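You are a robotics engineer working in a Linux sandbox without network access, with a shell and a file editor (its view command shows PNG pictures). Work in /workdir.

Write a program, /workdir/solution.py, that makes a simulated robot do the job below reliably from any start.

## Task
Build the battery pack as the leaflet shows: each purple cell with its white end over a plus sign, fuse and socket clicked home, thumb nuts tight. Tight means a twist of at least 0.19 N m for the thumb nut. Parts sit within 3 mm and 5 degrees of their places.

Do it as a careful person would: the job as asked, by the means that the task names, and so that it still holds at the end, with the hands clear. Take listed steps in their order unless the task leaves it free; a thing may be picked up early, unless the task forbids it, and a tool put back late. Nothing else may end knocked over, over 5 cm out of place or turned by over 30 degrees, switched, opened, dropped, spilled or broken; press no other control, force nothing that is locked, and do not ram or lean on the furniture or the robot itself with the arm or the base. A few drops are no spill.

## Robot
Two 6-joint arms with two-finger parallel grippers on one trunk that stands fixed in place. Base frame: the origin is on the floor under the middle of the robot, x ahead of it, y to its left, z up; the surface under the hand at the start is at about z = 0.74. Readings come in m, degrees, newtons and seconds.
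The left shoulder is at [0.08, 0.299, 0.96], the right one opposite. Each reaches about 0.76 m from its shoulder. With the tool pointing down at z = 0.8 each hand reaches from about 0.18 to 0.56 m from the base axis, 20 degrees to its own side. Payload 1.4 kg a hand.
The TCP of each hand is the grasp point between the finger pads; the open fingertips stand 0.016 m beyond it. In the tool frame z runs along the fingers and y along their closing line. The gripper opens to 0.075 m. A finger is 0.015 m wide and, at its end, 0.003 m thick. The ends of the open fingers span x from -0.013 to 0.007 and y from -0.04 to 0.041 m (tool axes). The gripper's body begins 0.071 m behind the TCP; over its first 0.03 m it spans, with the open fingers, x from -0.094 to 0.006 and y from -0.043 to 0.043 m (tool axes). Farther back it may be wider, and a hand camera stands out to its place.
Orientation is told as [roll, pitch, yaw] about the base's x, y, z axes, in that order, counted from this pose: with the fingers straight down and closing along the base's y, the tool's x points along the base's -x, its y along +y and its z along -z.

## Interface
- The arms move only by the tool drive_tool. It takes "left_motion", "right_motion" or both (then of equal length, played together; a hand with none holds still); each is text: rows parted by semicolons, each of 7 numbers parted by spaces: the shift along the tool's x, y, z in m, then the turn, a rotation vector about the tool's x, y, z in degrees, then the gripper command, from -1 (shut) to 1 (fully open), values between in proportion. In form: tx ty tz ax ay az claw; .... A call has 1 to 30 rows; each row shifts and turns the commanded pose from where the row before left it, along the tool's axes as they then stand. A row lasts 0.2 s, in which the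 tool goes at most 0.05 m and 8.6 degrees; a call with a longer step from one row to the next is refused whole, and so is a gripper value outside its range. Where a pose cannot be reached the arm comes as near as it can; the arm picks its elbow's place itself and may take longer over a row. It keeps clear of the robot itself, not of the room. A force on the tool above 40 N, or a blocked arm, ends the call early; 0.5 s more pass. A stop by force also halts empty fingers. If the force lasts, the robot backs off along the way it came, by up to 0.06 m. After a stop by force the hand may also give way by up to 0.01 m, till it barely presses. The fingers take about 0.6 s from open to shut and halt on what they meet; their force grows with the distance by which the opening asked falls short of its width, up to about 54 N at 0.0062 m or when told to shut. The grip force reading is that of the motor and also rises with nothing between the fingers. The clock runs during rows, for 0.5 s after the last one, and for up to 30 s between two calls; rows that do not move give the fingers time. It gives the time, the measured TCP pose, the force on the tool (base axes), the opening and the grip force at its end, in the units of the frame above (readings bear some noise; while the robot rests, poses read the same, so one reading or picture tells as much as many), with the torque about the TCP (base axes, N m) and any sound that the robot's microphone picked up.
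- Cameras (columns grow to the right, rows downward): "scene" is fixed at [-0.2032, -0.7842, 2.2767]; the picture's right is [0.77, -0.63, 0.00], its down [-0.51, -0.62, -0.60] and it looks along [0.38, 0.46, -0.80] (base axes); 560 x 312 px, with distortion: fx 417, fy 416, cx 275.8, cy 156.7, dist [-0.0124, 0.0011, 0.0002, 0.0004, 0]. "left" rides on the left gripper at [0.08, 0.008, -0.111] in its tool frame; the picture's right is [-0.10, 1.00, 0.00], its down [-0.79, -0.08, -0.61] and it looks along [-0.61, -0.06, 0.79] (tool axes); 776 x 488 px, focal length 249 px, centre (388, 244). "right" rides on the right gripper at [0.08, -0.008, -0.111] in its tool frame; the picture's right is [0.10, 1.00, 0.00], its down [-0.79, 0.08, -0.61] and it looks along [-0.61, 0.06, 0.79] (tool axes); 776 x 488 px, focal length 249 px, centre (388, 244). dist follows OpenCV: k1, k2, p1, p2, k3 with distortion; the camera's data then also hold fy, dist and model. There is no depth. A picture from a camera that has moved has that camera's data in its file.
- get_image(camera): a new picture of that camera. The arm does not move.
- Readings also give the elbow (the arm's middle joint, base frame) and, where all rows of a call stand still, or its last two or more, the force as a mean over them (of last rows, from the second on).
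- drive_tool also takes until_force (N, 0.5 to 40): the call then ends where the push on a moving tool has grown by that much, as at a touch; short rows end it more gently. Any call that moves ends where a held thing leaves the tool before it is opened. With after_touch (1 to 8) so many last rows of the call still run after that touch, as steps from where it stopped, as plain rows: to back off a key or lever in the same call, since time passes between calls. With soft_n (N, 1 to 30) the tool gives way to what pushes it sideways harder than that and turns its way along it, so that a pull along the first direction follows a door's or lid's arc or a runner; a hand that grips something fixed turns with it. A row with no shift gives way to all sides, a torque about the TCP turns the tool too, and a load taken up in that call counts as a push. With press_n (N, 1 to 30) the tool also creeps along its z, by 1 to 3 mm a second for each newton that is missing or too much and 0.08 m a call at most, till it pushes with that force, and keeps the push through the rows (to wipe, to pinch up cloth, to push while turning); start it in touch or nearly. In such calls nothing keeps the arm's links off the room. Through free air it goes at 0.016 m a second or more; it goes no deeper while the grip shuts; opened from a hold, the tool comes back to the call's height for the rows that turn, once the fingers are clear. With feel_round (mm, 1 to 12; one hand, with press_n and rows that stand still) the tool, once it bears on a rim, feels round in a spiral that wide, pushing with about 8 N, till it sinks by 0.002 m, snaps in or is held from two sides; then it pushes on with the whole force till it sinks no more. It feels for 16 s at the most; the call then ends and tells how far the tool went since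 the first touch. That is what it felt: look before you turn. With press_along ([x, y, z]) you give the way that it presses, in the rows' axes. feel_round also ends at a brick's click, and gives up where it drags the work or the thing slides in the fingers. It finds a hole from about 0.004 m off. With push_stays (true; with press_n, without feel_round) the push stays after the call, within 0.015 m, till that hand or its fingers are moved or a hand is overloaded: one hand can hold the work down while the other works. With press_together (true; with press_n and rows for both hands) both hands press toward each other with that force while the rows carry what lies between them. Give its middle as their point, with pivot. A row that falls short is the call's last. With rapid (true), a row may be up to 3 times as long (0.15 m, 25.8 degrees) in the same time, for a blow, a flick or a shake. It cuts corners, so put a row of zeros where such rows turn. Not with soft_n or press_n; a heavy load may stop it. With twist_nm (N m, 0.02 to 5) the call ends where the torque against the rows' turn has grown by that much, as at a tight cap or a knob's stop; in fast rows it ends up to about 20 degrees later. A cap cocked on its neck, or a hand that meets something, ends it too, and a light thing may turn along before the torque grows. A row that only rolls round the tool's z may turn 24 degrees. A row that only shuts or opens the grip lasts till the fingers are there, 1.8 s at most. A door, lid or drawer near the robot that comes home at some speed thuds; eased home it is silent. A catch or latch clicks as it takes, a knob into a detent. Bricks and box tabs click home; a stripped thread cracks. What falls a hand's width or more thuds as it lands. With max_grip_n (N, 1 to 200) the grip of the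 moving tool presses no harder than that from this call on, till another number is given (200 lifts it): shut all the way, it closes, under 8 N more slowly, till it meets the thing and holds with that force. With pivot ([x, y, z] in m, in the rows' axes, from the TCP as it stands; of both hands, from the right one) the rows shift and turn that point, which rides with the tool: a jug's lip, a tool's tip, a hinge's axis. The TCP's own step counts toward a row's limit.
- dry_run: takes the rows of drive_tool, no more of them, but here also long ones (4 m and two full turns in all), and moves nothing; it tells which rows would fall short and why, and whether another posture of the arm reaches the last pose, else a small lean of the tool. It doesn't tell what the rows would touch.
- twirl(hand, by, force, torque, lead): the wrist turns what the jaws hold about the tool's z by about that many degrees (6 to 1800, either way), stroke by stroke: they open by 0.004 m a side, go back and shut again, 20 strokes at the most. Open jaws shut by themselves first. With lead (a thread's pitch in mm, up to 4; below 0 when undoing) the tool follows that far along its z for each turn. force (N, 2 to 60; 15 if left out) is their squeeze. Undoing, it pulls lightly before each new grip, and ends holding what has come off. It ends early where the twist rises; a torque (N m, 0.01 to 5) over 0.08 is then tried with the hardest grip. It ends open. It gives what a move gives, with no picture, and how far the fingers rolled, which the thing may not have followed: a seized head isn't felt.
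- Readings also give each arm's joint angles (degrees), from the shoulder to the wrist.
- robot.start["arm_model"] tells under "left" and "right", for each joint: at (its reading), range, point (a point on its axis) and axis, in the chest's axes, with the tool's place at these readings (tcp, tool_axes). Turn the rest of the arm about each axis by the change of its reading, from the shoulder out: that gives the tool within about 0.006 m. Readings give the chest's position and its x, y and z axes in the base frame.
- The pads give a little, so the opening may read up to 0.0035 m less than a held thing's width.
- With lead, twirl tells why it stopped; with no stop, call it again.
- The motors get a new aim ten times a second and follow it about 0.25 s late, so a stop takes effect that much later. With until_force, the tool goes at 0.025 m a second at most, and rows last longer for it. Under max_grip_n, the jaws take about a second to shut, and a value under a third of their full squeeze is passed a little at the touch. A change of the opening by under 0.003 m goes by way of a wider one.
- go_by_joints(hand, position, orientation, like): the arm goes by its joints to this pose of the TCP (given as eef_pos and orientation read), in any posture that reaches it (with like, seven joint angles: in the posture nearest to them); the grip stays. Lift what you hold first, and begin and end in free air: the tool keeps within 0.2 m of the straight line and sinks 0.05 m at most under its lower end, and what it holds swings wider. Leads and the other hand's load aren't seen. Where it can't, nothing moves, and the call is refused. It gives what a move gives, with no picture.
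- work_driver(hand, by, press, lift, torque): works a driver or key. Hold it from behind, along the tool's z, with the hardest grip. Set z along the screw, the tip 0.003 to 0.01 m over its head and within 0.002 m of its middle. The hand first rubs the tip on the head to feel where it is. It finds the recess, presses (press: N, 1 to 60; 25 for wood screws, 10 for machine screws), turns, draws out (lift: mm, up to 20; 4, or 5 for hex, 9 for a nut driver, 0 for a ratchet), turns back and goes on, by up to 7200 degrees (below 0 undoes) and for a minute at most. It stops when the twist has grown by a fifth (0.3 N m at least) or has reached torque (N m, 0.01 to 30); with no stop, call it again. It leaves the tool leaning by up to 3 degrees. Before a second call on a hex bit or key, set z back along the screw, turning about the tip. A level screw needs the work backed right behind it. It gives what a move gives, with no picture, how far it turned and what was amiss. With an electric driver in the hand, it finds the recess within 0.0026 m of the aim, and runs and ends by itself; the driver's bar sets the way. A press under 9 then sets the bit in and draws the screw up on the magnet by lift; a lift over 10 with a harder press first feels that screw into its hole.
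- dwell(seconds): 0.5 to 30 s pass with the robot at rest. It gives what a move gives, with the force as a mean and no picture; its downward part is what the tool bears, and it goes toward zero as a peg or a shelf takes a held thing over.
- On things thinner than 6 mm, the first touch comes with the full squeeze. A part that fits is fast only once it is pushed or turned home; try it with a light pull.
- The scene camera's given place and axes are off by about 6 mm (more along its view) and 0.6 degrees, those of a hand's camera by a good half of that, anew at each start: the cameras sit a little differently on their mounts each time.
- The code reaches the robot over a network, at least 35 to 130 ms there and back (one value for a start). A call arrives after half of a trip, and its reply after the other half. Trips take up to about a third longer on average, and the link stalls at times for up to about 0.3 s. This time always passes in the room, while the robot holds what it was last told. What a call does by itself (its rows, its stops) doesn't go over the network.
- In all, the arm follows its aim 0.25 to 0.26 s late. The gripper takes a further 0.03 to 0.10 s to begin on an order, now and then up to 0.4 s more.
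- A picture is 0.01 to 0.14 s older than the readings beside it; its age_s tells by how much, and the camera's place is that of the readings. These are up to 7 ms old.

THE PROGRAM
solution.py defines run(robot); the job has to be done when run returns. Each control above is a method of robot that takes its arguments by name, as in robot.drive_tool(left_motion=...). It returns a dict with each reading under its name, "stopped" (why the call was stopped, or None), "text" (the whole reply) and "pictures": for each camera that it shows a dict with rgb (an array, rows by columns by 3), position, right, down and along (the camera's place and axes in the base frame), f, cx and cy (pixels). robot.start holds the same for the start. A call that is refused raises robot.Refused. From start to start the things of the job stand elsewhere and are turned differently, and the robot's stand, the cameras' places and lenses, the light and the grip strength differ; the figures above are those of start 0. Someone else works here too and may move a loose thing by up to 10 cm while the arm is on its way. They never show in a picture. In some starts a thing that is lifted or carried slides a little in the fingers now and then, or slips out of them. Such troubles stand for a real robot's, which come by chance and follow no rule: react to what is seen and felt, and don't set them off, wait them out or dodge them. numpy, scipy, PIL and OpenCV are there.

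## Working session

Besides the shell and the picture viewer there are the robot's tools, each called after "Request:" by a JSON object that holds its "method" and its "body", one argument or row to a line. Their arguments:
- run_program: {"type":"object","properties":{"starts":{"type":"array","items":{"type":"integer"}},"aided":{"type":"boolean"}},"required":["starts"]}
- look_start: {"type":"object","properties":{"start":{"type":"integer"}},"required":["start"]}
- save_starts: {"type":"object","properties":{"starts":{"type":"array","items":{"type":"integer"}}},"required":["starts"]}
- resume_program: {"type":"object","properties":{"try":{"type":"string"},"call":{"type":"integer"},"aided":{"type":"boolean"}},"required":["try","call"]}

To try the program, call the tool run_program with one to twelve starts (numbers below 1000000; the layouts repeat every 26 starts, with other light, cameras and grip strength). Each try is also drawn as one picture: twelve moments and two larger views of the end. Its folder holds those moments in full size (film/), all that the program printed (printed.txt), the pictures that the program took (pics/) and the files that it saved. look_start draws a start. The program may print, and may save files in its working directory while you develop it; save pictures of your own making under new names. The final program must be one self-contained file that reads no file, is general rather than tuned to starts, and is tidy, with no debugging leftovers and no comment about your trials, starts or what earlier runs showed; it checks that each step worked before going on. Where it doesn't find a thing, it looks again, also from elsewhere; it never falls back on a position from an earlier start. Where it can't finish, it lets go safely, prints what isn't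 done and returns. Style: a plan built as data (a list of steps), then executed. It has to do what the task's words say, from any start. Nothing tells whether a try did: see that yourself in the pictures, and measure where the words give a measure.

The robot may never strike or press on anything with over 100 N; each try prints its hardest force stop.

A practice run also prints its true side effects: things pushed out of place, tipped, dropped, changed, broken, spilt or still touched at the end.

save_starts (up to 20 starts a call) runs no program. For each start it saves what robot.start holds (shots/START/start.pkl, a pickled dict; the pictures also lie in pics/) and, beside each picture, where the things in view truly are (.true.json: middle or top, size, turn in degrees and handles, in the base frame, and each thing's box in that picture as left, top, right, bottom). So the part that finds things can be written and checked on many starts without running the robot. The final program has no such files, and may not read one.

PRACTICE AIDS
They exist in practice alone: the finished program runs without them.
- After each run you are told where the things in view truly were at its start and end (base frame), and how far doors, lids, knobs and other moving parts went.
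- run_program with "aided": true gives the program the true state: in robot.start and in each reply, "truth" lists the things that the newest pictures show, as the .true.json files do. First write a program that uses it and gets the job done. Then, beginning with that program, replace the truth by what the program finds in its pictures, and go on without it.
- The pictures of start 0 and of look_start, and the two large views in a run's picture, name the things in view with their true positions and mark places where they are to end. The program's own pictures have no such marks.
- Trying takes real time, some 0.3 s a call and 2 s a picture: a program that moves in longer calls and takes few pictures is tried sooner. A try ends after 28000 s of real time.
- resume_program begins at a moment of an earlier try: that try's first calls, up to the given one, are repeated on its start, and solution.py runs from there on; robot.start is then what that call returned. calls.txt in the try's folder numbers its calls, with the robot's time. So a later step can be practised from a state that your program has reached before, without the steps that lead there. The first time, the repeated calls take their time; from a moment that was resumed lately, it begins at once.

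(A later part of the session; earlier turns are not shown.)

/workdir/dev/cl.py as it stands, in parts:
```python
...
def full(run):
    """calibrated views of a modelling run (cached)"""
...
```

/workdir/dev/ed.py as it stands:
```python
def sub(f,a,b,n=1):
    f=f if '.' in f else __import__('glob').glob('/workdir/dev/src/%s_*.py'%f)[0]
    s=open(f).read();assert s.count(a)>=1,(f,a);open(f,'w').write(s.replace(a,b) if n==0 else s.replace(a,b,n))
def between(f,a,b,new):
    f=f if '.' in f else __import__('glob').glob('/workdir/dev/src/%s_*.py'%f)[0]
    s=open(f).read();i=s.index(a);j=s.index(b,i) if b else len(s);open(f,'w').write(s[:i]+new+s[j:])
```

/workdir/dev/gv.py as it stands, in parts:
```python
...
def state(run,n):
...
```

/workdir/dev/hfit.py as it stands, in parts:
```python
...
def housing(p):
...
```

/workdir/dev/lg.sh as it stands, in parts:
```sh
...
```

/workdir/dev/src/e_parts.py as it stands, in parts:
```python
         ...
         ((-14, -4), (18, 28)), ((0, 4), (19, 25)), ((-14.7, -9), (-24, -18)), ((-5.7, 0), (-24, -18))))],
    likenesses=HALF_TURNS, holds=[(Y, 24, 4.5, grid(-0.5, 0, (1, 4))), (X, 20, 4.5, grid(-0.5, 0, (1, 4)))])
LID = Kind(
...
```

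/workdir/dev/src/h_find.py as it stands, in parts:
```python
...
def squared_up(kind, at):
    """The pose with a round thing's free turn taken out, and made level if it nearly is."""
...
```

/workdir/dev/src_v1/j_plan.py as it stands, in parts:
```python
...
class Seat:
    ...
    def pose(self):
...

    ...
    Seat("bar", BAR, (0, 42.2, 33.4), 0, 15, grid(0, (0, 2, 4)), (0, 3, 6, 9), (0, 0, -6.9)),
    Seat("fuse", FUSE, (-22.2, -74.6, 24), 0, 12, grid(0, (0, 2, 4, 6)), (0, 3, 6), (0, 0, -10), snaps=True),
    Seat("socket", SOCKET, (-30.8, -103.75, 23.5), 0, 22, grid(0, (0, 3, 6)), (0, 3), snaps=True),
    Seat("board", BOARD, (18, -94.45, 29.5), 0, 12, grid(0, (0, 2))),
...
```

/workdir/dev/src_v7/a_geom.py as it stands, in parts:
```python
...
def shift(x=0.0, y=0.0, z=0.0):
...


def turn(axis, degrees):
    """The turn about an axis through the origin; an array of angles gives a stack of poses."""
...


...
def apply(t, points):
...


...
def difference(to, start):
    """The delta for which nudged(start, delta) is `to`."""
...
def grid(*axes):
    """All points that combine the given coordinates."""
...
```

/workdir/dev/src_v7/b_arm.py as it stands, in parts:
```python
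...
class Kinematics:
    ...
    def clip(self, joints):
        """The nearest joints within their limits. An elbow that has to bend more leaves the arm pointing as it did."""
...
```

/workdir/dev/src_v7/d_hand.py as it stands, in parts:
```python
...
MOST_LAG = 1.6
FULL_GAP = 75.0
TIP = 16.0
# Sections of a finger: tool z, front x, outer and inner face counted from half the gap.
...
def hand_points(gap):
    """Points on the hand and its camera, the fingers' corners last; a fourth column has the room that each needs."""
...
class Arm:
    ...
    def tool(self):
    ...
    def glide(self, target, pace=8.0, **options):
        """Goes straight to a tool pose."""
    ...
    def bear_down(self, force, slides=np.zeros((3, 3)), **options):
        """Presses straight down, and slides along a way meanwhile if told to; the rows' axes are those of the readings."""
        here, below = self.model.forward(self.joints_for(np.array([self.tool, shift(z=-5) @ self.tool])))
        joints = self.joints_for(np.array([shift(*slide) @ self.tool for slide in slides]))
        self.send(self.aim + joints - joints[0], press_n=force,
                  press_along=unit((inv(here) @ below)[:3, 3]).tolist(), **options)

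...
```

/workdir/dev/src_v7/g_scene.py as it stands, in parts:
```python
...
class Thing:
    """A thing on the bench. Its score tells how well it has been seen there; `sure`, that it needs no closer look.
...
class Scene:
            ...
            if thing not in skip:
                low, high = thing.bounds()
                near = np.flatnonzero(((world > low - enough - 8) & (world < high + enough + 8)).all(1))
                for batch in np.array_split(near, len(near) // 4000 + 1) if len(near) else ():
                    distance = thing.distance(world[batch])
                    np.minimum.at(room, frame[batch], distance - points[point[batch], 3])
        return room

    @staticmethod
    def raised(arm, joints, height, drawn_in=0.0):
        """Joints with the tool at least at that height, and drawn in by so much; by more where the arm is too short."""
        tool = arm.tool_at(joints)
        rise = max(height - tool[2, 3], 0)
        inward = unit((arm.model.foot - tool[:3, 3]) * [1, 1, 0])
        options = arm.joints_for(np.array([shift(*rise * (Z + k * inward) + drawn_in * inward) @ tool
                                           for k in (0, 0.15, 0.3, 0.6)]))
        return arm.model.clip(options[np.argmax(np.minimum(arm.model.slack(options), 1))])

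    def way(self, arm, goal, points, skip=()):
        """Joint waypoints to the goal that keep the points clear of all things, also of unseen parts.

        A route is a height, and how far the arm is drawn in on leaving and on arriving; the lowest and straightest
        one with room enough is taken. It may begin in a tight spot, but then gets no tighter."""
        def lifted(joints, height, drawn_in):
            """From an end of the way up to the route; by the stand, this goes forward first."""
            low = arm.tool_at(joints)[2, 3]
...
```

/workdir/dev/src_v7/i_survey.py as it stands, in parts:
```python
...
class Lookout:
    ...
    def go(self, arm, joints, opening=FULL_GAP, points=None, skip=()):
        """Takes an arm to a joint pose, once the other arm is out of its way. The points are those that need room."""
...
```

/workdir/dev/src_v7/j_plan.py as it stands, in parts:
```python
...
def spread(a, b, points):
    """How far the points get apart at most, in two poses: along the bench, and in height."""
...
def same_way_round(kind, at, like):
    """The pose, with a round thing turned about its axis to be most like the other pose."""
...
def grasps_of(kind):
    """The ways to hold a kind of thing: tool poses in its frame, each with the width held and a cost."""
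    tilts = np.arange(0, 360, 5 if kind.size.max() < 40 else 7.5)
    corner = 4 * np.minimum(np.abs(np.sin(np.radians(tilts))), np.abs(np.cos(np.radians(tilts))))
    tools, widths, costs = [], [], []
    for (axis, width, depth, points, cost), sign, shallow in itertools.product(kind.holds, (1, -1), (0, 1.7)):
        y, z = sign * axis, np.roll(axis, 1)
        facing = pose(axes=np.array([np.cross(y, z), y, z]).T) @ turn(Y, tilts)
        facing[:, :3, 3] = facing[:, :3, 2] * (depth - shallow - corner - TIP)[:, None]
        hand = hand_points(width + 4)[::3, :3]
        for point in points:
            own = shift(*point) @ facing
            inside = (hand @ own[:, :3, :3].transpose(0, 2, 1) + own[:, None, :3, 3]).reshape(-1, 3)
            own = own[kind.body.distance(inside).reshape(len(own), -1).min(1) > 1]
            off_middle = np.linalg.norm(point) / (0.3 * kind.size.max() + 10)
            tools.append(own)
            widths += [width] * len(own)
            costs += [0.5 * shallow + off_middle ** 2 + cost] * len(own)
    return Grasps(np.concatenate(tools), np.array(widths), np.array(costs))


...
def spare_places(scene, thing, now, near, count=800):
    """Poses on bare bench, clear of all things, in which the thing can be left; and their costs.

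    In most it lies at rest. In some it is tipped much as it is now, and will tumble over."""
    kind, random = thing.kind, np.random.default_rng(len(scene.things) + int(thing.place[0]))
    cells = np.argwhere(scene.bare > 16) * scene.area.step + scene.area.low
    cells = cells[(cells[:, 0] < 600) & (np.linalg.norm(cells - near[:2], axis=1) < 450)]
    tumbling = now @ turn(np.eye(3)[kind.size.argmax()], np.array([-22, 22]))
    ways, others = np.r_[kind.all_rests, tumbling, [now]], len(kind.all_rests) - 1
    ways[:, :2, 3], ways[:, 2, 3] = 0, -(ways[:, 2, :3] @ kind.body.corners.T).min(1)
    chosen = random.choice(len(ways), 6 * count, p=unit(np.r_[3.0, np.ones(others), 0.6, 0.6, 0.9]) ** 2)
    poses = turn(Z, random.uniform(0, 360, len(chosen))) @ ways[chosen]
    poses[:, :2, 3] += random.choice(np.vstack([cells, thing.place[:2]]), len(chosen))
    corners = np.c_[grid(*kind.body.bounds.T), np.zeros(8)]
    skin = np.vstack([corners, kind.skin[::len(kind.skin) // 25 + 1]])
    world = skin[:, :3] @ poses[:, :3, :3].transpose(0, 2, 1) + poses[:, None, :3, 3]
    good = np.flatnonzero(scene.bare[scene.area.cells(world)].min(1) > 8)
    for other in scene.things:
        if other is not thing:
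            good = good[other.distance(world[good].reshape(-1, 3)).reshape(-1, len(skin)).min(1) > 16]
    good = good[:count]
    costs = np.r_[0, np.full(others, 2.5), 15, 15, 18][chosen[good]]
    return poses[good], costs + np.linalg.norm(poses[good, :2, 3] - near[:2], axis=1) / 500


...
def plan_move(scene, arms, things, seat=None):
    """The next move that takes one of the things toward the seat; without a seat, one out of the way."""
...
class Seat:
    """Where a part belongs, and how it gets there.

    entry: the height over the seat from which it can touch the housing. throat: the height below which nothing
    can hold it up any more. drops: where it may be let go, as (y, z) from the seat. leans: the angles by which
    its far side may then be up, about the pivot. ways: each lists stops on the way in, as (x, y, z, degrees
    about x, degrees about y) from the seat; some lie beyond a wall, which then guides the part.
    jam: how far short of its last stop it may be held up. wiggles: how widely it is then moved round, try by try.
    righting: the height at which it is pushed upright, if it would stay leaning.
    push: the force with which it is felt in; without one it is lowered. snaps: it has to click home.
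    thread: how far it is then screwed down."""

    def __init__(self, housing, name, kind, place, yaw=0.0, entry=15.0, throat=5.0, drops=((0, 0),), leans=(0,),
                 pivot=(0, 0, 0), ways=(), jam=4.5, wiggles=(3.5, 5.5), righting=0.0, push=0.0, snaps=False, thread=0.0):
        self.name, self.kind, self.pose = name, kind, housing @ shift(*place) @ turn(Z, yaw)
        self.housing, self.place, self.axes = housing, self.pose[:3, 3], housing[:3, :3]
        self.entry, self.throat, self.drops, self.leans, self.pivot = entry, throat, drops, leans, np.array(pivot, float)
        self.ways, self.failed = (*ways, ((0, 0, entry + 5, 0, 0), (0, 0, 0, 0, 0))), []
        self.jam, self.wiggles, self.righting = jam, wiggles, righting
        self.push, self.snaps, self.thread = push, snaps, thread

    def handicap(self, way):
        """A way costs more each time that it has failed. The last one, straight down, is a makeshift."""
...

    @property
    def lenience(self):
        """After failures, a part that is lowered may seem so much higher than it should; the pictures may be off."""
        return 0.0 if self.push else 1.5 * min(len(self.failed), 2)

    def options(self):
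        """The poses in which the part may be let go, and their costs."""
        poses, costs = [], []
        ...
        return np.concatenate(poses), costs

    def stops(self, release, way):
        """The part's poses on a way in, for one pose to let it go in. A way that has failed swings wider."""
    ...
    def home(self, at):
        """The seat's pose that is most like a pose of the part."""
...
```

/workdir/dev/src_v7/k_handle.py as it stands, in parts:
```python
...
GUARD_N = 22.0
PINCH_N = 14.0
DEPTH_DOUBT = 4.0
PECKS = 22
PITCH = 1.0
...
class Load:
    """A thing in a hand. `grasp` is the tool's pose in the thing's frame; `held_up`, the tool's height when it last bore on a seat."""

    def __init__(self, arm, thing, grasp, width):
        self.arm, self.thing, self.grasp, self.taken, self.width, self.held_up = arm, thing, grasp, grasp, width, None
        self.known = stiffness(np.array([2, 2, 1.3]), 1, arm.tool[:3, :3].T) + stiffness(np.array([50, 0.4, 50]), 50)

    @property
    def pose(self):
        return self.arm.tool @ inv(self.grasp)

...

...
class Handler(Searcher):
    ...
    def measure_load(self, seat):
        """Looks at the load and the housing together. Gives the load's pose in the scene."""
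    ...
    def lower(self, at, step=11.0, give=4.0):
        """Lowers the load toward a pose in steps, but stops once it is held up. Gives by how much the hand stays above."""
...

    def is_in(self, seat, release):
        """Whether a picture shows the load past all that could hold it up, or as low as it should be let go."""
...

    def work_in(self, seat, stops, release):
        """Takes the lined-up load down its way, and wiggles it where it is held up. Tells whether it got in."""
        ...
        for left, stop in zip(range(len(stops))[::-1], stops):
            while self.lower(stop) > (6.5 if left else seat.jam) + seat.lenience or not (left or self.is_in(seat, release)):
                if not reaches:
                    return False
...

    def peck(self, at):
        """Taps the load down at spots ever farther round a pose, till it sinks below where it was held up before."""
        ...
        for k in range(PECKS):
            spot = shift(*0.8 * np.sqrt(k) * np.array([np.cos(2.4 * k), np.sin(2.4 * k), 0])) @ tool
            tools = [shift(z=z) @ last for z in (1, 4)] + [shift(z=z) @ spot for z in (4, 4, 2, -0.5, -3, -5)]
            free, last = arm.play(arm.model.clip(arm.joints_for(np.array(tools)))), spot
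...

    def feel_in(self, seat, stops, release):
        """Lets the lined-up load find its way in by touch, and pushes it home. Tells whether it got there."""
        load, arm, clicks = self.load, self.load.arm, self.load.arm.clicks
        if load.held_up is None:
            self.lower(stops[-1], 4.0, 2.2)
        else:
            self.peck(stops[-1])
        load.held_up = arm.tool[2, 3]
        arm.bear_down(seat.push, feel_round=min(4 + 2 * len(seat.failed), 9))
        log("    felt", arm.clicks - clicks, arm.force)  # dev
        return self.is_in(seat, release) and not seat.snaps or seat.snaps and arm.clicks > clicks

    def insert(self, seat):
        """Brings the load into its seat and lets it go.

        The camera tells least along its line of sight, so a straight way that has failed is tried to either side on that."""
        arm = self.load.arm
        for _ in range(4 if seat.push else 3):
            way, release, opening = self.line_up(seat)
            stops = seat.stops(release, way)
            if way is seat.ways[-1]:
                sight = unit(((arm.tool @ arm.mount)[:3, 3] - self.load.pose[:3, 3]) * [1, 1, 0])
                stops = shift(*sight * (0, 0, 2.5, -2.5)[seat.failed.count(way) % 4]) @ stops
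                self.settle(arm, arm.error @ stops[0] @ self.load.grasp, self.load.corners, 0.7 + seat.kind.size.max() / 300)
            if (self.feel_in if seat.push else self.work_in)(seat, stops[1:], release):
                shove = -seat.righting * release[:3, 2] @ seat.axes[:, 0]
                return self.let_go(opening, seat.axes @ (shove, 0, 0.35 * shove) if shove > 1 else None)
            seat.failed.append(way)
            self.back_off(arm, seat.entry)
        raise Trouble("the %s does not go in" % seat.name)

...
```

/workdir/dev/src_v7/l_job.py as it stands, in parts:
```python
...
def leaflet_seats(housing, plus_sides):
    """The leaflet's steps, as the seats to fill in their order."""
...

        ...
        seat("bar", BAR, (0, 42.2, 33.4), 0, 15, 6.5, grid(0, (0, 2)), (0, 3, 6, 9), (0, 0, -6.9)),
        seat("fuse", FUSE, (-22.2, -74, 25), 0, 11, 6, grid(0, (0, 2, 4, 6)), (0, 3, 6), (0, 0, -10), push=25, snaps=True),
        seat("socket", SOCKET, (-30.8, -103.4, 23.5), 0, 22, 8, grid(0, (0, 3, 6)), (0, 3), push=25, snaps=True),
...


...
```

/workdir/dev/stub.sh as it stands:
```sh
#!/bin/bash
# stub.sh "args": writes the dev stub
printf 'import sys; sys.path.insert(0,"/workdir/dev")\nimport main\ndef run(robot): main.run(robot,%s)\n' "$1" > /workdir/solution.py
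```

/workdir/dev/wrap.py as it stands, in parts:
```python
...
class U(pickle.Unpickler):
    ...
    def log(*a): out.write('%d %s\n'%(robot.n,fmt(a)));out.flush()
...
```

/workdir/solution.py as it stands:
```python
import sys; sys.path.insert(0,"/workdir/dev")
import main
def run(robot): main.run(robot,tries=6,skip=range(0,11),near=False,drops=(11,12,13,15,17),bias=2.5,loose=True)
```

```bash
cd /workdir/dev; W=150 ./lg.sh 037_start17 0 9999 0 | grep -v "^ *File\|^ *self\|^ *~\|^ *raise\|^ *action\|^ *thing\|^$\|BIAS" | sed -n 5,60p | cut -c1-110; W=150 ./lg.sh 037_start17 0 9999 2 | sed -n '/== board/,/== lid/p' | grep "match\|move\|hover\|  *down\|TROUBLE" | head -32
```

```text
87 ===== fuse t 233 cpu 60
108 DROPPED fuse at [510 -72 101] housing [521 26 2]
108 TROUBLE the right arm was stopped on its way: PRACTICE DROP
269 TROUBLE the fuse does not go in
410 TROUBLE the fuse does not go in
516 TROUBLE the fuse can't be set down as it is held
647 TROUBLE the fuse does not go in
768 TROUBLE the fuse can't be set down as it is held
778 STUCK the fuse could not be put in
778 truth (([418., -199., 4]), 65.0, 90) seat [500.4 -46.2 27 ]
778 ===== socket t 1555 cpu 155
795 DROPPED socket at [490 -85 96] housing [521 26 2]
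795 TROUBLE the right arm was stopped on its way: PRACTICE DROP
853 truth (([479., -80., 38]), -89.0, 2) seat [493 -80.2 25.5]
853 ===== board t 1730 cpu 200
879 DROPPED board at [535 -86 88] housing [521 26 2]
879 TROUBLE the right arm was stopped on its way: PRACTICE DROP
907 TROUBLE the fingers don't get round the board
923 TROUBLE the fingers don't get round the board
939 TROUBLE the fingers don't get round the board
953 TROUBLE the fingers don't get round the board
969 TROUBLE the fingers don't get round the board
969 STUCK the board could not be put in
969 truth (([526., -167., 14]), -177.0, 161) seat [539.1 -69.6 31.5]
969 ===== lid t 1904 cpu 240
1094 TROUBLE the socket does not go in
1098 PUT AWAY Traceback (most recent call last):
d_hand.Trouble: the socket does not go in
During handling of the above exception, another exception occurred:
Traceback (most recent call last):
d_hand.Trouble: the right arm was stopped on its way: it is held back
1128 TROUBLE the socket is not in the fingers
1221 TROUBLE the lid can't be lined up
1243 TROUBLE the lid is not in the fingers
1296 truth (([517., 17., 51]), -90.0, 0) seat [521.3 26.1 51 ]
1296 ===== thumb nut 1 t 2644 cpu 372
1316 DROPPED nut at [472 106 78] housing [521 26 2]
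1316 TROUBLE the left arm was stopped on its way: PRACTICE DROP
1363 truth (([545., 160., 61]), 142.0, 0) seat [543.6 171.1 61.3]
1363 ===== thumb nut 2 t 2782 cpu 383
1453 truth (([544., 160., 61]), 142.0, 0) seat [494.6 -116.8 61.3]
1453 ===== thumb nut 3 t 2955 cpu 394
1465 DROPPED nut at [546 -220 89] housing [521 26 2]
1465 TROUBLE the right arm was stopped on its way: PRACTICE DROP
1517 truth (([545., 160., 61]), 142.0, 0) seat [548.5 -117.6 61.3]
1517 ===== thumb nut 4 t 3038 cpu 401
1647 TROUBLE the thumb nut 4 does not go in
1648 PUT AWAY Traceback (most recent call last):
d_hand.Trouble: the thumb nut 4 does not go in
During handling of the above exception, another exception occurred:
Traceback (most recent call last):
d_hand.Trouble: the nut can't be set down as it is held
1762 TROUBLE the thumb nut 4 does not go in
1856 TROUBLE the thumb nut 4 does not go in
868 match board 0.76 -> [0.72] [0.7 0.1 1 -2.5 1 -0.1]
868 move board [388 -353 25] right w 24 open 38.00 skew 0 cost 0.11 joints [-11 25 109 43 -15 -82] direct
871 hover 0.84 0.79 257 [0.3 -0.8 -0.1 0 0 -0.2]
874 down [0.5 -0.4 -0.3 -0.1 0 0 ] [0.2 -0.4 1 ]
879 TROUBLE the right arm was stopped on its way: PRACTICE DROP
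892 match board 0.00 -> [0.12, 0.09, 0.61, 0.39, 0.16, 0.17, 0.06, 0.12, 0.16, 0.18] [-6.1 -74.1 5.6 -83.2 -105.1 -40.2]
898 match board 0.61 -> [0.59, 0.09, 0.09, 0.14, 0.21, 0.14, 0.08, 0.16, 0.05, 0.14] [-0.2 -0.6 -0.2 30.8 -135.1 112.9]
898 move board [529 -161 15] right w 24 open 38.00 skew 0 cost 0.37 joints [9 57 56 66 -5 88] [305 -285 16]
901 hover 0.74 0.79 92 [-1.1 2.3 0 -0.1 -0.1 0.2]
906 down [-0.6 3.5 8.3 1.3 0.1 -0.2] [-1.1 -1.3 13.5]
907 TROUBLE the fingers don't get round the board
914 match board 0.59 -> [0.67, 0.2, 0.07, 0.77] [-1.2 0.9 -1.4 -30.5 -5 -8.9]
914 move board [528 -160 14] right w 24 open 38.00 skew 0 cost 2.74 joints [12 55 60 63 3 100] [410 -350 14]
917 hover 0.62 0.63 70 [0.6 -0.6 0 0.1 0 -0.3]
922 down [-4.2 5.3 12.4 2.3 1.1 -0.1] [-2.7 -2.1 27.4]
923 TROUBLE the fingers don't get round the board
930 match board 0.77 -> [0.76] [1.3 -0.8 -0.5 -1.3 60.8 -168.4]
930 move board [529 -161 13] right w 24 open 38.00 skew 0 cost 4.18 joints [14 54 62 57 -20 -77] [415 -385 15]
933 hover 0.52 0.68 81 [-0.2 2.4 0.7 0 0 -0.1]
938 down [-4 -1.2 10 -0.1 0.9 -0.6] [-2.9 -3 29.7]
939 TROUBLE the fingers don't get round the board
946 match board 0.76 -> [0.72] [-0.5 2.8 2.2 -0.6 1.5 -0.8]
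946 move board [529 -158 16] right w 24 open 38.00 skew 0 cost 5.78 joints [14 55 59 60 -19 -76] [400 -380 14]
949 hover 0.60 0.69 84 [1 0.8 -1.4 0.1 0 0.6]
952 down [-2 0.4 12 0.7 0.6 -0.2] [-4 -3.7 28.1]
953 TROUBLE the fingers don't get round the board
960 match board 0.72 -> [0.76] [1.7 -0.6 -1.6 -3.6 61.3 -168.1]
960 move board [530 -159 14] right w 24 open 38.00 skew 0 cost 5.06 joints [12 56 58 65 2 101] [420 -390 14]
963 hover 0.61 0.68 65 [0.2 0.5 -0.4 0 0 0 ]
968 down [-4.3 4 12.3 2.1 0.7 0.2] [-2.9 -2.3 30.2]
969 TROUBLE the fingers don't get round the board
```

```bash
cd /workdir/dev; python fe.py "nut" 037 | sed -E 's/thumb //g; s/stopped in row [^|]*//g; s/\[[^]]*\]//g; s/  +/ /g' | cut -c1-330; W=150 ./lg.sh 037_start13 0 9999 2 | sed -n '/== socket/,/== board/p' | grep "gap\|move\|hover\|  *down\|TROUBLE" | head -8;  W=150 ./lg.sh 037_start3 100 200 2 | grep "gap\|move\|hover\|  *down\|TROUBLE\|match" | head -18
```

```text
037_start13 1078 17s rise -0.7 | 1102 17s rise -0.3 | 1138 17s rise 8.24 | 1174 17s rise 6.41 | 1194 17s rise 2.38 | 1217 17s rise 8.02 | 1248 11s rise 0.11 
037_start16 613 17s rise 0.19 | 643 13s rise 2.22 | 728 15s rise -0.3 | 750 18s rise 0.97 | 784 7s rise 1.17 
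037_start17 1359 17s rise 1.14 | 1413 17s rise 10.1 | 1449 17s rise 1.38 | 1506 11s rise 4.67 | 1544 9s rise 4.33 | 1568 17s rise -3.2 | 1604 17s rise 5.22 | 1645 17s rise 6.76 | 1689 4s rise 10.8 | 1707 18s rise 5.45 | 1743 4s rise 11.2 | 1760 17s rise 6.68 | 1788 17s rise 7.67 | 1803 17s rise 7.19 | 1837 16s rise 6.58 | 1854 1
037_start3 826 17s rise 5.19 | 855 17s rise 8.05 | 891 17s rise 9.05 | 909 17s rise -0.5 | 973 17s rise 1.12 | 1004 3s rise -0.9 
037_start5 420 17s rise 6.27 | 451 17s rise -0.8 | 480 11s rise 0.29 | 538 12s rise -7.1 | 571 12s rise -8.1 | 836 13s rise -5.4 | 851 18s rise -0.7 
784 move socket [464 -591 22] right w 22.20 open 36.20 skew 24 cost 10.03 joints [-52 61 66 47 -46 98] [305 -395 8]
787 hover 0.71 0.72 93 [1.1 0.5 1.2 0 0 -1 ]
790 down [1.7 -0.8 2.7 -0.2 -0.1 -0.2] [-2.6 2.8 6.6]
791 gap 23.80 of 22.20
792 TROUBLE the socket is not in the fingers
 self.take(move)
 self.hover(arm, shift(z=HOVER) @ at @ load.grasp)
 File "/workdir/dev/src/k_handle.py", line 217, in hover
104 down [-0.2 -0.4 -0.3 0 0.1 0 ] [0.2 0.7 1 ]
105 gap 24.80 of 26.20
109 TROUBLE the right arm was stopped on its way: PRACTICE DROP
122 match fuse 0.00 -> [0.29, 0.0, 0.54, 0.71] [10.7 -13.7 22.7 -3.2 31.8 -12.9]
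128 match fuse 0.71 -> [0.43, 0.0, 0.27, 0.43, 0.38, 0.69, 0.23, 0.33, 0.0, 0.0] [1.1 -0.4 1.1 0.9 -1.3 -0.4]
128 move fuse [455 -119 28] right w 30.00 open 35.00 skew 0.00 cost 2.24 joints [33 36 91 32 24 40] [360 -340 13]
131 hover 0.72 0.61 72 [-0.8 -2.2 0.1 0 0.1 -2.9]
136 down [0.7 1 1 0.2 0 0 ] [0.3 0.6 1 ]
137 gap 28.50 of 30.00
138 TROUBLE the fuse is not in the fingers
 self.take(move)
154 match fuse 0.00 -> [0.32, 0.28, 0.57, 0.7, 0.31, 0.56, 0.33, 0.56, 0.57, 0.56] [4.7 -2.2 7.5 64.9 71.4 -64.9]
160 match fuse 0.70 -> [0.68, 0.32, 0.61, 0.5, 0.53, 0.68, 0.29, 0.22, 0.67, 0.5] [-0.9 1.7 0.5 0 0 0.2]
160 move fuse [564 -207 13] right w 8.40 open 22.40 skew 0 cost 2.36 joints [12 46 81 22 4 6] [355 -355 13]
163 hover 0.75 0.82 65 [-0.4 -0.9 0 0 0 -1 ]
166 down [0.1 -0.5 -0.3 0.2 -0.1 0.1] [-2.3 -0.2 1 ]
167 gap 8.20 of 8.40
171 held [0.54, 0.54, 0.57, 0.53, 0.54, 0.49, 0.51] 1 33 [-0.8 0 -1.4 0.1 -0.3 0 ] [-1.4 0 -0.4 0 0 0 ] gap 8.10
```

```bash
cd /workdir/dev; cat > /tmp/e.py <<'E'
import sys;sys.path.insert(0,'/workdir/dev')
from ed import *
sub('k','''    """A thing in a hand. `grasp` is the tool's pose in the thing's frame; `held_up`, the tool's height when it last bore on a seat."""

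    def __init__(self, arm, thing, grasp, width):
        self.arm, self.thing, self.grasp, self.taken, self.width, self.held_up = arm, thing, grasp, grasp, width, None
''','''    """A thing in a hand.

    grasp: the tool's pose in the thing's frame. held_up: the tool's height when the thing last stuck on top of a seat.
    aside: how far off the aim has to be, by what the thing has met."""

    def __init__(self, arm, thing, grasp, width):
        self.arm, self.thing, self.grasp, self.taken, self.width = arm, thing, grasp, grasp, width
        self.held_up, self.aside, self.clicks = None, np.zeros(3), arm.clicks
''')
sub('k','''    @property
    def held(self):
''','''    @property
    def clicked(self):
        return self.arm.clicks > self.clicks

    @property
    def held(self):
''')
between('k','    def is_in(self, seat, release):','    def work_in(','''    @staticmethod
    def is_in(seat, release, now):
        """Whether a part in a pose is past all that could hold it up, or as low as it should be let go."""
        corners = seat.kind.body.corners
        rise, drop = ((apply(at, corners) - apply(seat.home(at), corners))[:, 2] for at in (now, release))
        log("  inserted", rise.max(), drop.max(), difference(now, release) * [1, 1, 1, 57, 57, 57])  # dev
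        aside = spread(now, same_way_round(seat.kind, release, now), corners)[0]
        return (rise < np.maximum(seat.throat, drop.clip(0) + seat.jam - 1) + seat.lenience).all() and aside < 5 + seat.kind.size.max() / 70

''')
sub('k','''            while self.lower(stop) > (6.5 if left else seat.jam) + seat.lenience or not (left or self.is_in(seat, release)):
''','''            while (self.lower(stop) > (6.5 if left else seat.jam) + seat.lenience
                   or not (left or self.is_in(seat, release, self.measure_load(seat)))):
''')
sub('k','''    def peck(self, at):''','''    def peck(self, seat, at):''')
sub('k','''            spot = shift(*0.8 * np.sqrt(k) * np.array([np.cos(2.4 * k), np.sin(2.4 * k), 0])) @ tool
''','''            spot = shift(*seat.axes @ (np.cos(2.4 * k), np.sin(2.4 * k) / (3 if seat.slim else 1), 0) * 0.8 * np.sqrt(k)) @ tool
''')
between('k','    def feel_in(self, seat, stops, release):','    def insert(self, seat):','''    def feel_in(self, seat, stops, release):
        """Lets the lined-up load find its way in by touch, and pushes it home. Tells whether it got in.

        A part that snaps is caught by springs well before it clicks; from there on a pull would lift the housing.
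        If it sinks all the way with no click, it has slid off beside a slim holder, and the aim has to shift."""
        load, arm = self.load, self.load.arm
        if load.held_up is None:
            self.lower(stops[-1], 4.0, 2.2)
        else:
            self.peck(seat, stops[-1])
        load.held_up = arm.tool[2, 3]
        arm.bear_down(seat.push, feel_round=min(4 + 2 * len(seat.failed), 4 if seat.slim else 9))
        log("    felt", int(load.clicked), arm.force)  # dev
        now = self.measure_load(seat)
        for force in (seat.push, HARD_PUSH_N) if seat.snaps else ():
            if load.clicked or not self.is_in(seat, release, now) or now[2, 3] < seat.place[2] + 1.5:
                break
            arm.bear_down(force)
            log("    pushed", int(load.clicked), arm.force)  # dev
            now = self.measure_load(seat)
        if seat.snaps and load.clicked:
            return True
        if seat.slim and now[2, 3] < seat.place[2] + 3:
            across = seat.axes[:, 1]
            load.held_up, load.aside = None, load.aside - 2.5 * across * np.sign(across @ (now - stops[-1])[:3, 3])
            log("  beside", difference(now, stops[-1])[:3], load.aside)  # dev
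            return False
        return self.is_in(seat, release, now)

''')
sub('k','''        The camera tells least along its line of sight, so a straight way that has failed is tried to either side on that."""''',
'''        The camera tells least along its line of sight, so a way straight down that has failed is tried to either side on that."""''')
sub('k','''                stops = shift(*sight * (0, 0, 2.5, -2.5)[seat.failed.count(way) % 4]) @ stops
''','''                stops = shift(*self.load.aside if seat.slim else sight * (0, 0, 2.5, -2.5)[seat.failed.count(way) % 4]) @ stops
''')
sub('k','''PINCH_N = 14.0
''','''PINCH_N = 14.0
HARD_PUSH_N = 30.0
''')
sub('j','''    push: the force with which it is felt in; without one it is lowered. snaps: it has to click home.
    thread: how far it is then screwed down."""''','''    push: the force with which it is felt in; without one it is lowered. snaps: it has to click home.
    slim: it can slide off beside its holder, along y. thread: how far it is then screwed down."""''')
sub('j','''righting=0.0, push=0.0, snaps=False, thread=0.0):''','''righting=0.0, push=0.0,
                 snaps=False, slim=False, thread=0.0):''')
sub('j','self.push, self.snaps, self.thread = push, snaps, thread','self.push, self.snaps, self.slim, self.thread = push, snaps, slim, thread')
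sub('l','(0, 0, -10), push=25, snaps=True),','(0, 0, -10),\n             push=25, snaps=True, slim=True),')
sub('j','''        hand = hand_points(width + 4)[::3, :3]
''','''        hand = np.vstack([hand_points(width + 4)[::3, :3], grid(0, (-width / 2 - 3, width / 2 + 3), np.arange(-20, TIP, 2.5))])
''')
sub('e','''    likenesses=HALF_TURNS, holds=[(Y, 24, 4.5, grid(-0.5, 0, (1, 4))), (X, 20, 4.5, grid(-0.5, 0, (1, 4)))])''',
'''    like_rests=tuple(turn(Y, np.array([180, 115, -115]))), likenesses=HALF_TURNS,
    holds=[(Y, 24, 4.5, grid(-0.5, 0, (1, 4))), (X, 20, 4.5, grid(-0.5, 0, (1, 4))),
           (Y, 64, 4, grid((0, -9, 9), 0, -9.2), 6.0), (X, 38, 4, grid(0, (0, -18, 18), -9.2), 6.0)])''')
sub('j','''    In most it lies at rest. In some it is tipped much as it is now, and will tumble over."""''','''    In most it lies at rest. In some it is tipped, much as it is now or nearly upright, and will tumble over."""''')
sub('j','''    tumbling = now @ turn(np.eye(3)[kind.size.argmax()], np.array([-22, 22]))
    ways, others = np.r_[kind.all_rests, tumbling, [now]], len(kind.all_rests) - 1
''','''    tips = turn(np.eye(3)[kind.size.argmax()], np.array([-22, 22]))
    ways, others = np.r_[kind.all_rests, now @ tips, tips @ tips, [now]], len(kind.all_rests) - 1
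''')
sub('j','np.r_[3.0, np.ones(others), 0.6, 0.6, 0.9]','np.r_[3.0, np.ones(others), np.full(4, 0.6), 0.9]')
sub('j','np.r_[0, np.full(others, 2.5), 15, 15, 18]','np.r_[0, np.full(others, 2.5), 15, 15, 25, 25, 18]')
E
python /tmp/e.py; grep -n "bear_down(force" src/*.py; grep -n "25, 38" src/*.py; cat > n3.py <<'E'
from gv import *
import time
print('RES',{k.name:len(grasps_of(k).costs) for k in (BLUE_PLATE,CELL,BAR,FUSE,SOCKET,BOARD,LID,NUT)})
w=state('037_start17',900);sc=w.scene;seats=leaflet_seats(w.housing.pose,w.plus)
sc.things=[t for t in sc.things if t.kind is not BOARD]
for place,r in [((526,-167),1),((400,-200),2),((300,-350),3)]:
  t=Thing(BOARD,shift(*place)@turn(Z,33)@BOARD.all_rests[r]);sc.things.append(t)
  for k in range(4):
    t0=time.time()
    try: m=plan_move(sc,w.arms,[t],seats[13])
    except Trouble as e: print('RES',e);break
    print('RES',place,k,'tilt',np.degrees(np.arccos(np.clip(t.pose[2,2],-1,1))).round(),t.place.round(),m.arm.side,m.width,'hand tilt',np.degrees(np.arccos(-(t.pose@m.turned@m.grasp)[2,2])).round(),None if m.spare is None else np.degrees(np.arccos(-(m.spare@m.grasp)[2,2])).round(),'%.0fs'%(time.time()-t0))
    if m.spare is None: break
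    t.pose=squared_up(BOARD,m.spare)
    if 1<np.degrees(np.arccos(np.clip(t.pose[2,2],-1,1)))<60: t.pose=shift(*t.place[:2])@BOARD.all_rests[0]
  sc.things.remove(t)
E
python n3.py 2>&1 | grep "RES\|relay\|Error" | cut -c1-150; cd src_v7 && python -c "
from j_plan import *
print({k.name:len(grasps_of(k).costs) for k in (BLUE_PLATE,CELL,BAR,FUSE,SOCKET,BOARD,LID,NUT)})"
```

```text
src/k_handle.py:474:            arm.bear_down(force)
src/k_handle.py:528:        arm.bear_down(force)
src/k_handle.py:538:            arm.bear_down(force, reach * loop[:30 if reach else 10])
src/l_job.py:132:        for force in (25, 38, None) if seat.snaps else (10, 20, None):
RES {'blue plate': 2916, 'cell': 1536, 'bar': 4052, 'fuse': 2880, 'socket': 2016, 'board': 1507, 'lid': 346, 'nut': 1728}
RES (526, -167) 0 tilt 180.0 [ 526. -167.   10.] right 38 hand tilt 0.0 0.0 2s
RES (526, -167) 1 tilt 180.0 [ 285. -165.   10.] right 64 hand tilt 30.0 35.0 1s
RES (526, -167) 2 tilt 115.0 [ 415. -370.   14.] right 24 hand tilt 25.0 46.0 1s
RES (526, -167) 3 tilt 0.0 [ 320. -405.   10.] right 24 hand tilt 15.0 None 0s
RES (400, -200) 0 tilt 115.0 [ 400. -200.   14.] right 24 hand tilt 18.0 54.0 2s
RES (400, -200) 1 tilt 0.0 [ 565. -445.   10.] right 24 hand tilt 15.0 None 0s
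RES (300, -350) 0 tilt 115.0 [ 300. -350.   14.] right 24 hand tilt 3.0 3.0 1s
RES (300, -350) 1 tilt 115.0 [ 310. -280.   14.] right 24 hand tilt 5.0 5.0 0s
RES (300, -350) 2 tilt 115.0 [ 290. -205.   14.] right 24 hand tilt 5.0 5.0 1s
RES (300, -350) 3 tilt 115.0 [ 295. -230.   14.] right 24 hand tilt 32.0 39.0 1s
{'blue plate': 2916, 'cell': 1536, 'bar': 4052, 'fuse': 2880, 'socket': 2016, 'board': 379, 'lid': 356, 'nut': 1728}
```

```bash
cd /workdir/dev; cat > /tmp/e.py <<'E'
import sys;sys.path.insert(0,'/workdir/dev')
from ed import *
sub('d','''        """Presses straight down, and slides along a way meanwhile if told to; the rows' axes are those of the readings."""
''','''        """Presses straight down, and slides along a way meanwhile if told to; the rows' axes are those of the readings."""
        if force > MOST_PRESS_N:
            self.glide(shift(z=-25) @ self.tool, 5, until_force=force)
            return
''')
sub('d','''FULL_GAP = 75.0
''','''MOST_PRESS_N = 30.0
FULL_GAP = 75.0
''')
sub('k','HARD_PUSH_N = 30.0','HARD_PUSH_N = 35.0')
sub('l','(25, 38, None)','(MOST_PRESS_N, HARD_PUSH_N, None)')
sub('k','for force in (seat.push, HARD_PUSH_N) if','for force in (MOST_PRESS_N, HARD_PUSH_N) if')
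sub('l','(-22.2, -74, 25), 0, 11, 6,','(-22.2, -74, 25), 0, 11, 8,')
E
python /tmp/e.py; python -c "import main" && ./stub.sh "tries=3,skip=range(0,11),last=12,near=False,drops=(11,),bias=2.5"; cat ../solution.py
```

```text
import sys; sys.path.insert(0,"/workdir/dev")
import main
def run(robot): main.run(robot,tries=3,skip=range(0,11),last=12,near=False,drops=(11,),bias=2.5)
```

```bash
cd /workdir; cat solution.py; ls dev; ls
```

```text
import sys; sys.path.insert(0,"/workdir/dev")
import main
def run(robot): main.run(robot,tries=3,skip=range(0,11),last=12,near=False,drops=(11,),bias=2.5)
__pycache__
b1.py
b2.py
b3.py
ba.py
build.py
c0.py
c2.py
cl.py
d1.py
d2.py
d5.py
dv.py
e.py
e1.py
e2.py
e3.py
e4.py
ed.py
fe.py
ffit.py
fit1.py
fit2.py
fixba.py
ftri.py
gr.py
gv.py
h.pkl
h2.pkl
h2.py
hfit.py
hu.py
hu1.py
hu2.py
hu3.py
hu4.py
hu5.py
hu6.py
ins.py
j1.py
j2.py
j3.py
jd.pkl
kin.py
lg.sh
lib0.py
look.py
m.py
main.py
me.py
me2.py
me3.py
mo.py
mont.py
n1.py
n2.py
n3.py
ortho.py
p1.py
p2.py
p3.py
pm.py
pp.py
pp2.py
q.py
q1.py
q2.py
q3.py
q4.py
q5.py
q6.py
q7.py
q8.py
q9.py
rec.py
resume.json
rp.py
rs.py
s1.py
s2.py
sh.py
sl.py
src
src_v1
src_v2
src_v3
src_v4
src_v5
src_v6
src_v7
stub.sh
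sw.pkl
sweep.py
t1.py
t2.py
t3.py
t4.py
t5.py
t6.py
t7.py
t8.py
t9.py
tf.py
tomo.py
tr.py
tt.py
v5.pkl
wrap.py
x1.py
x2.py
x3.py
x4.py
y1.py
y2.py
y3.py
y4.py
y5.py
y6.py
z1.py
z2.py
z3.py
z4.py
z5.py
z6.py
z7.py
dev
pics
runs
shots
solution.py
start0
v
```

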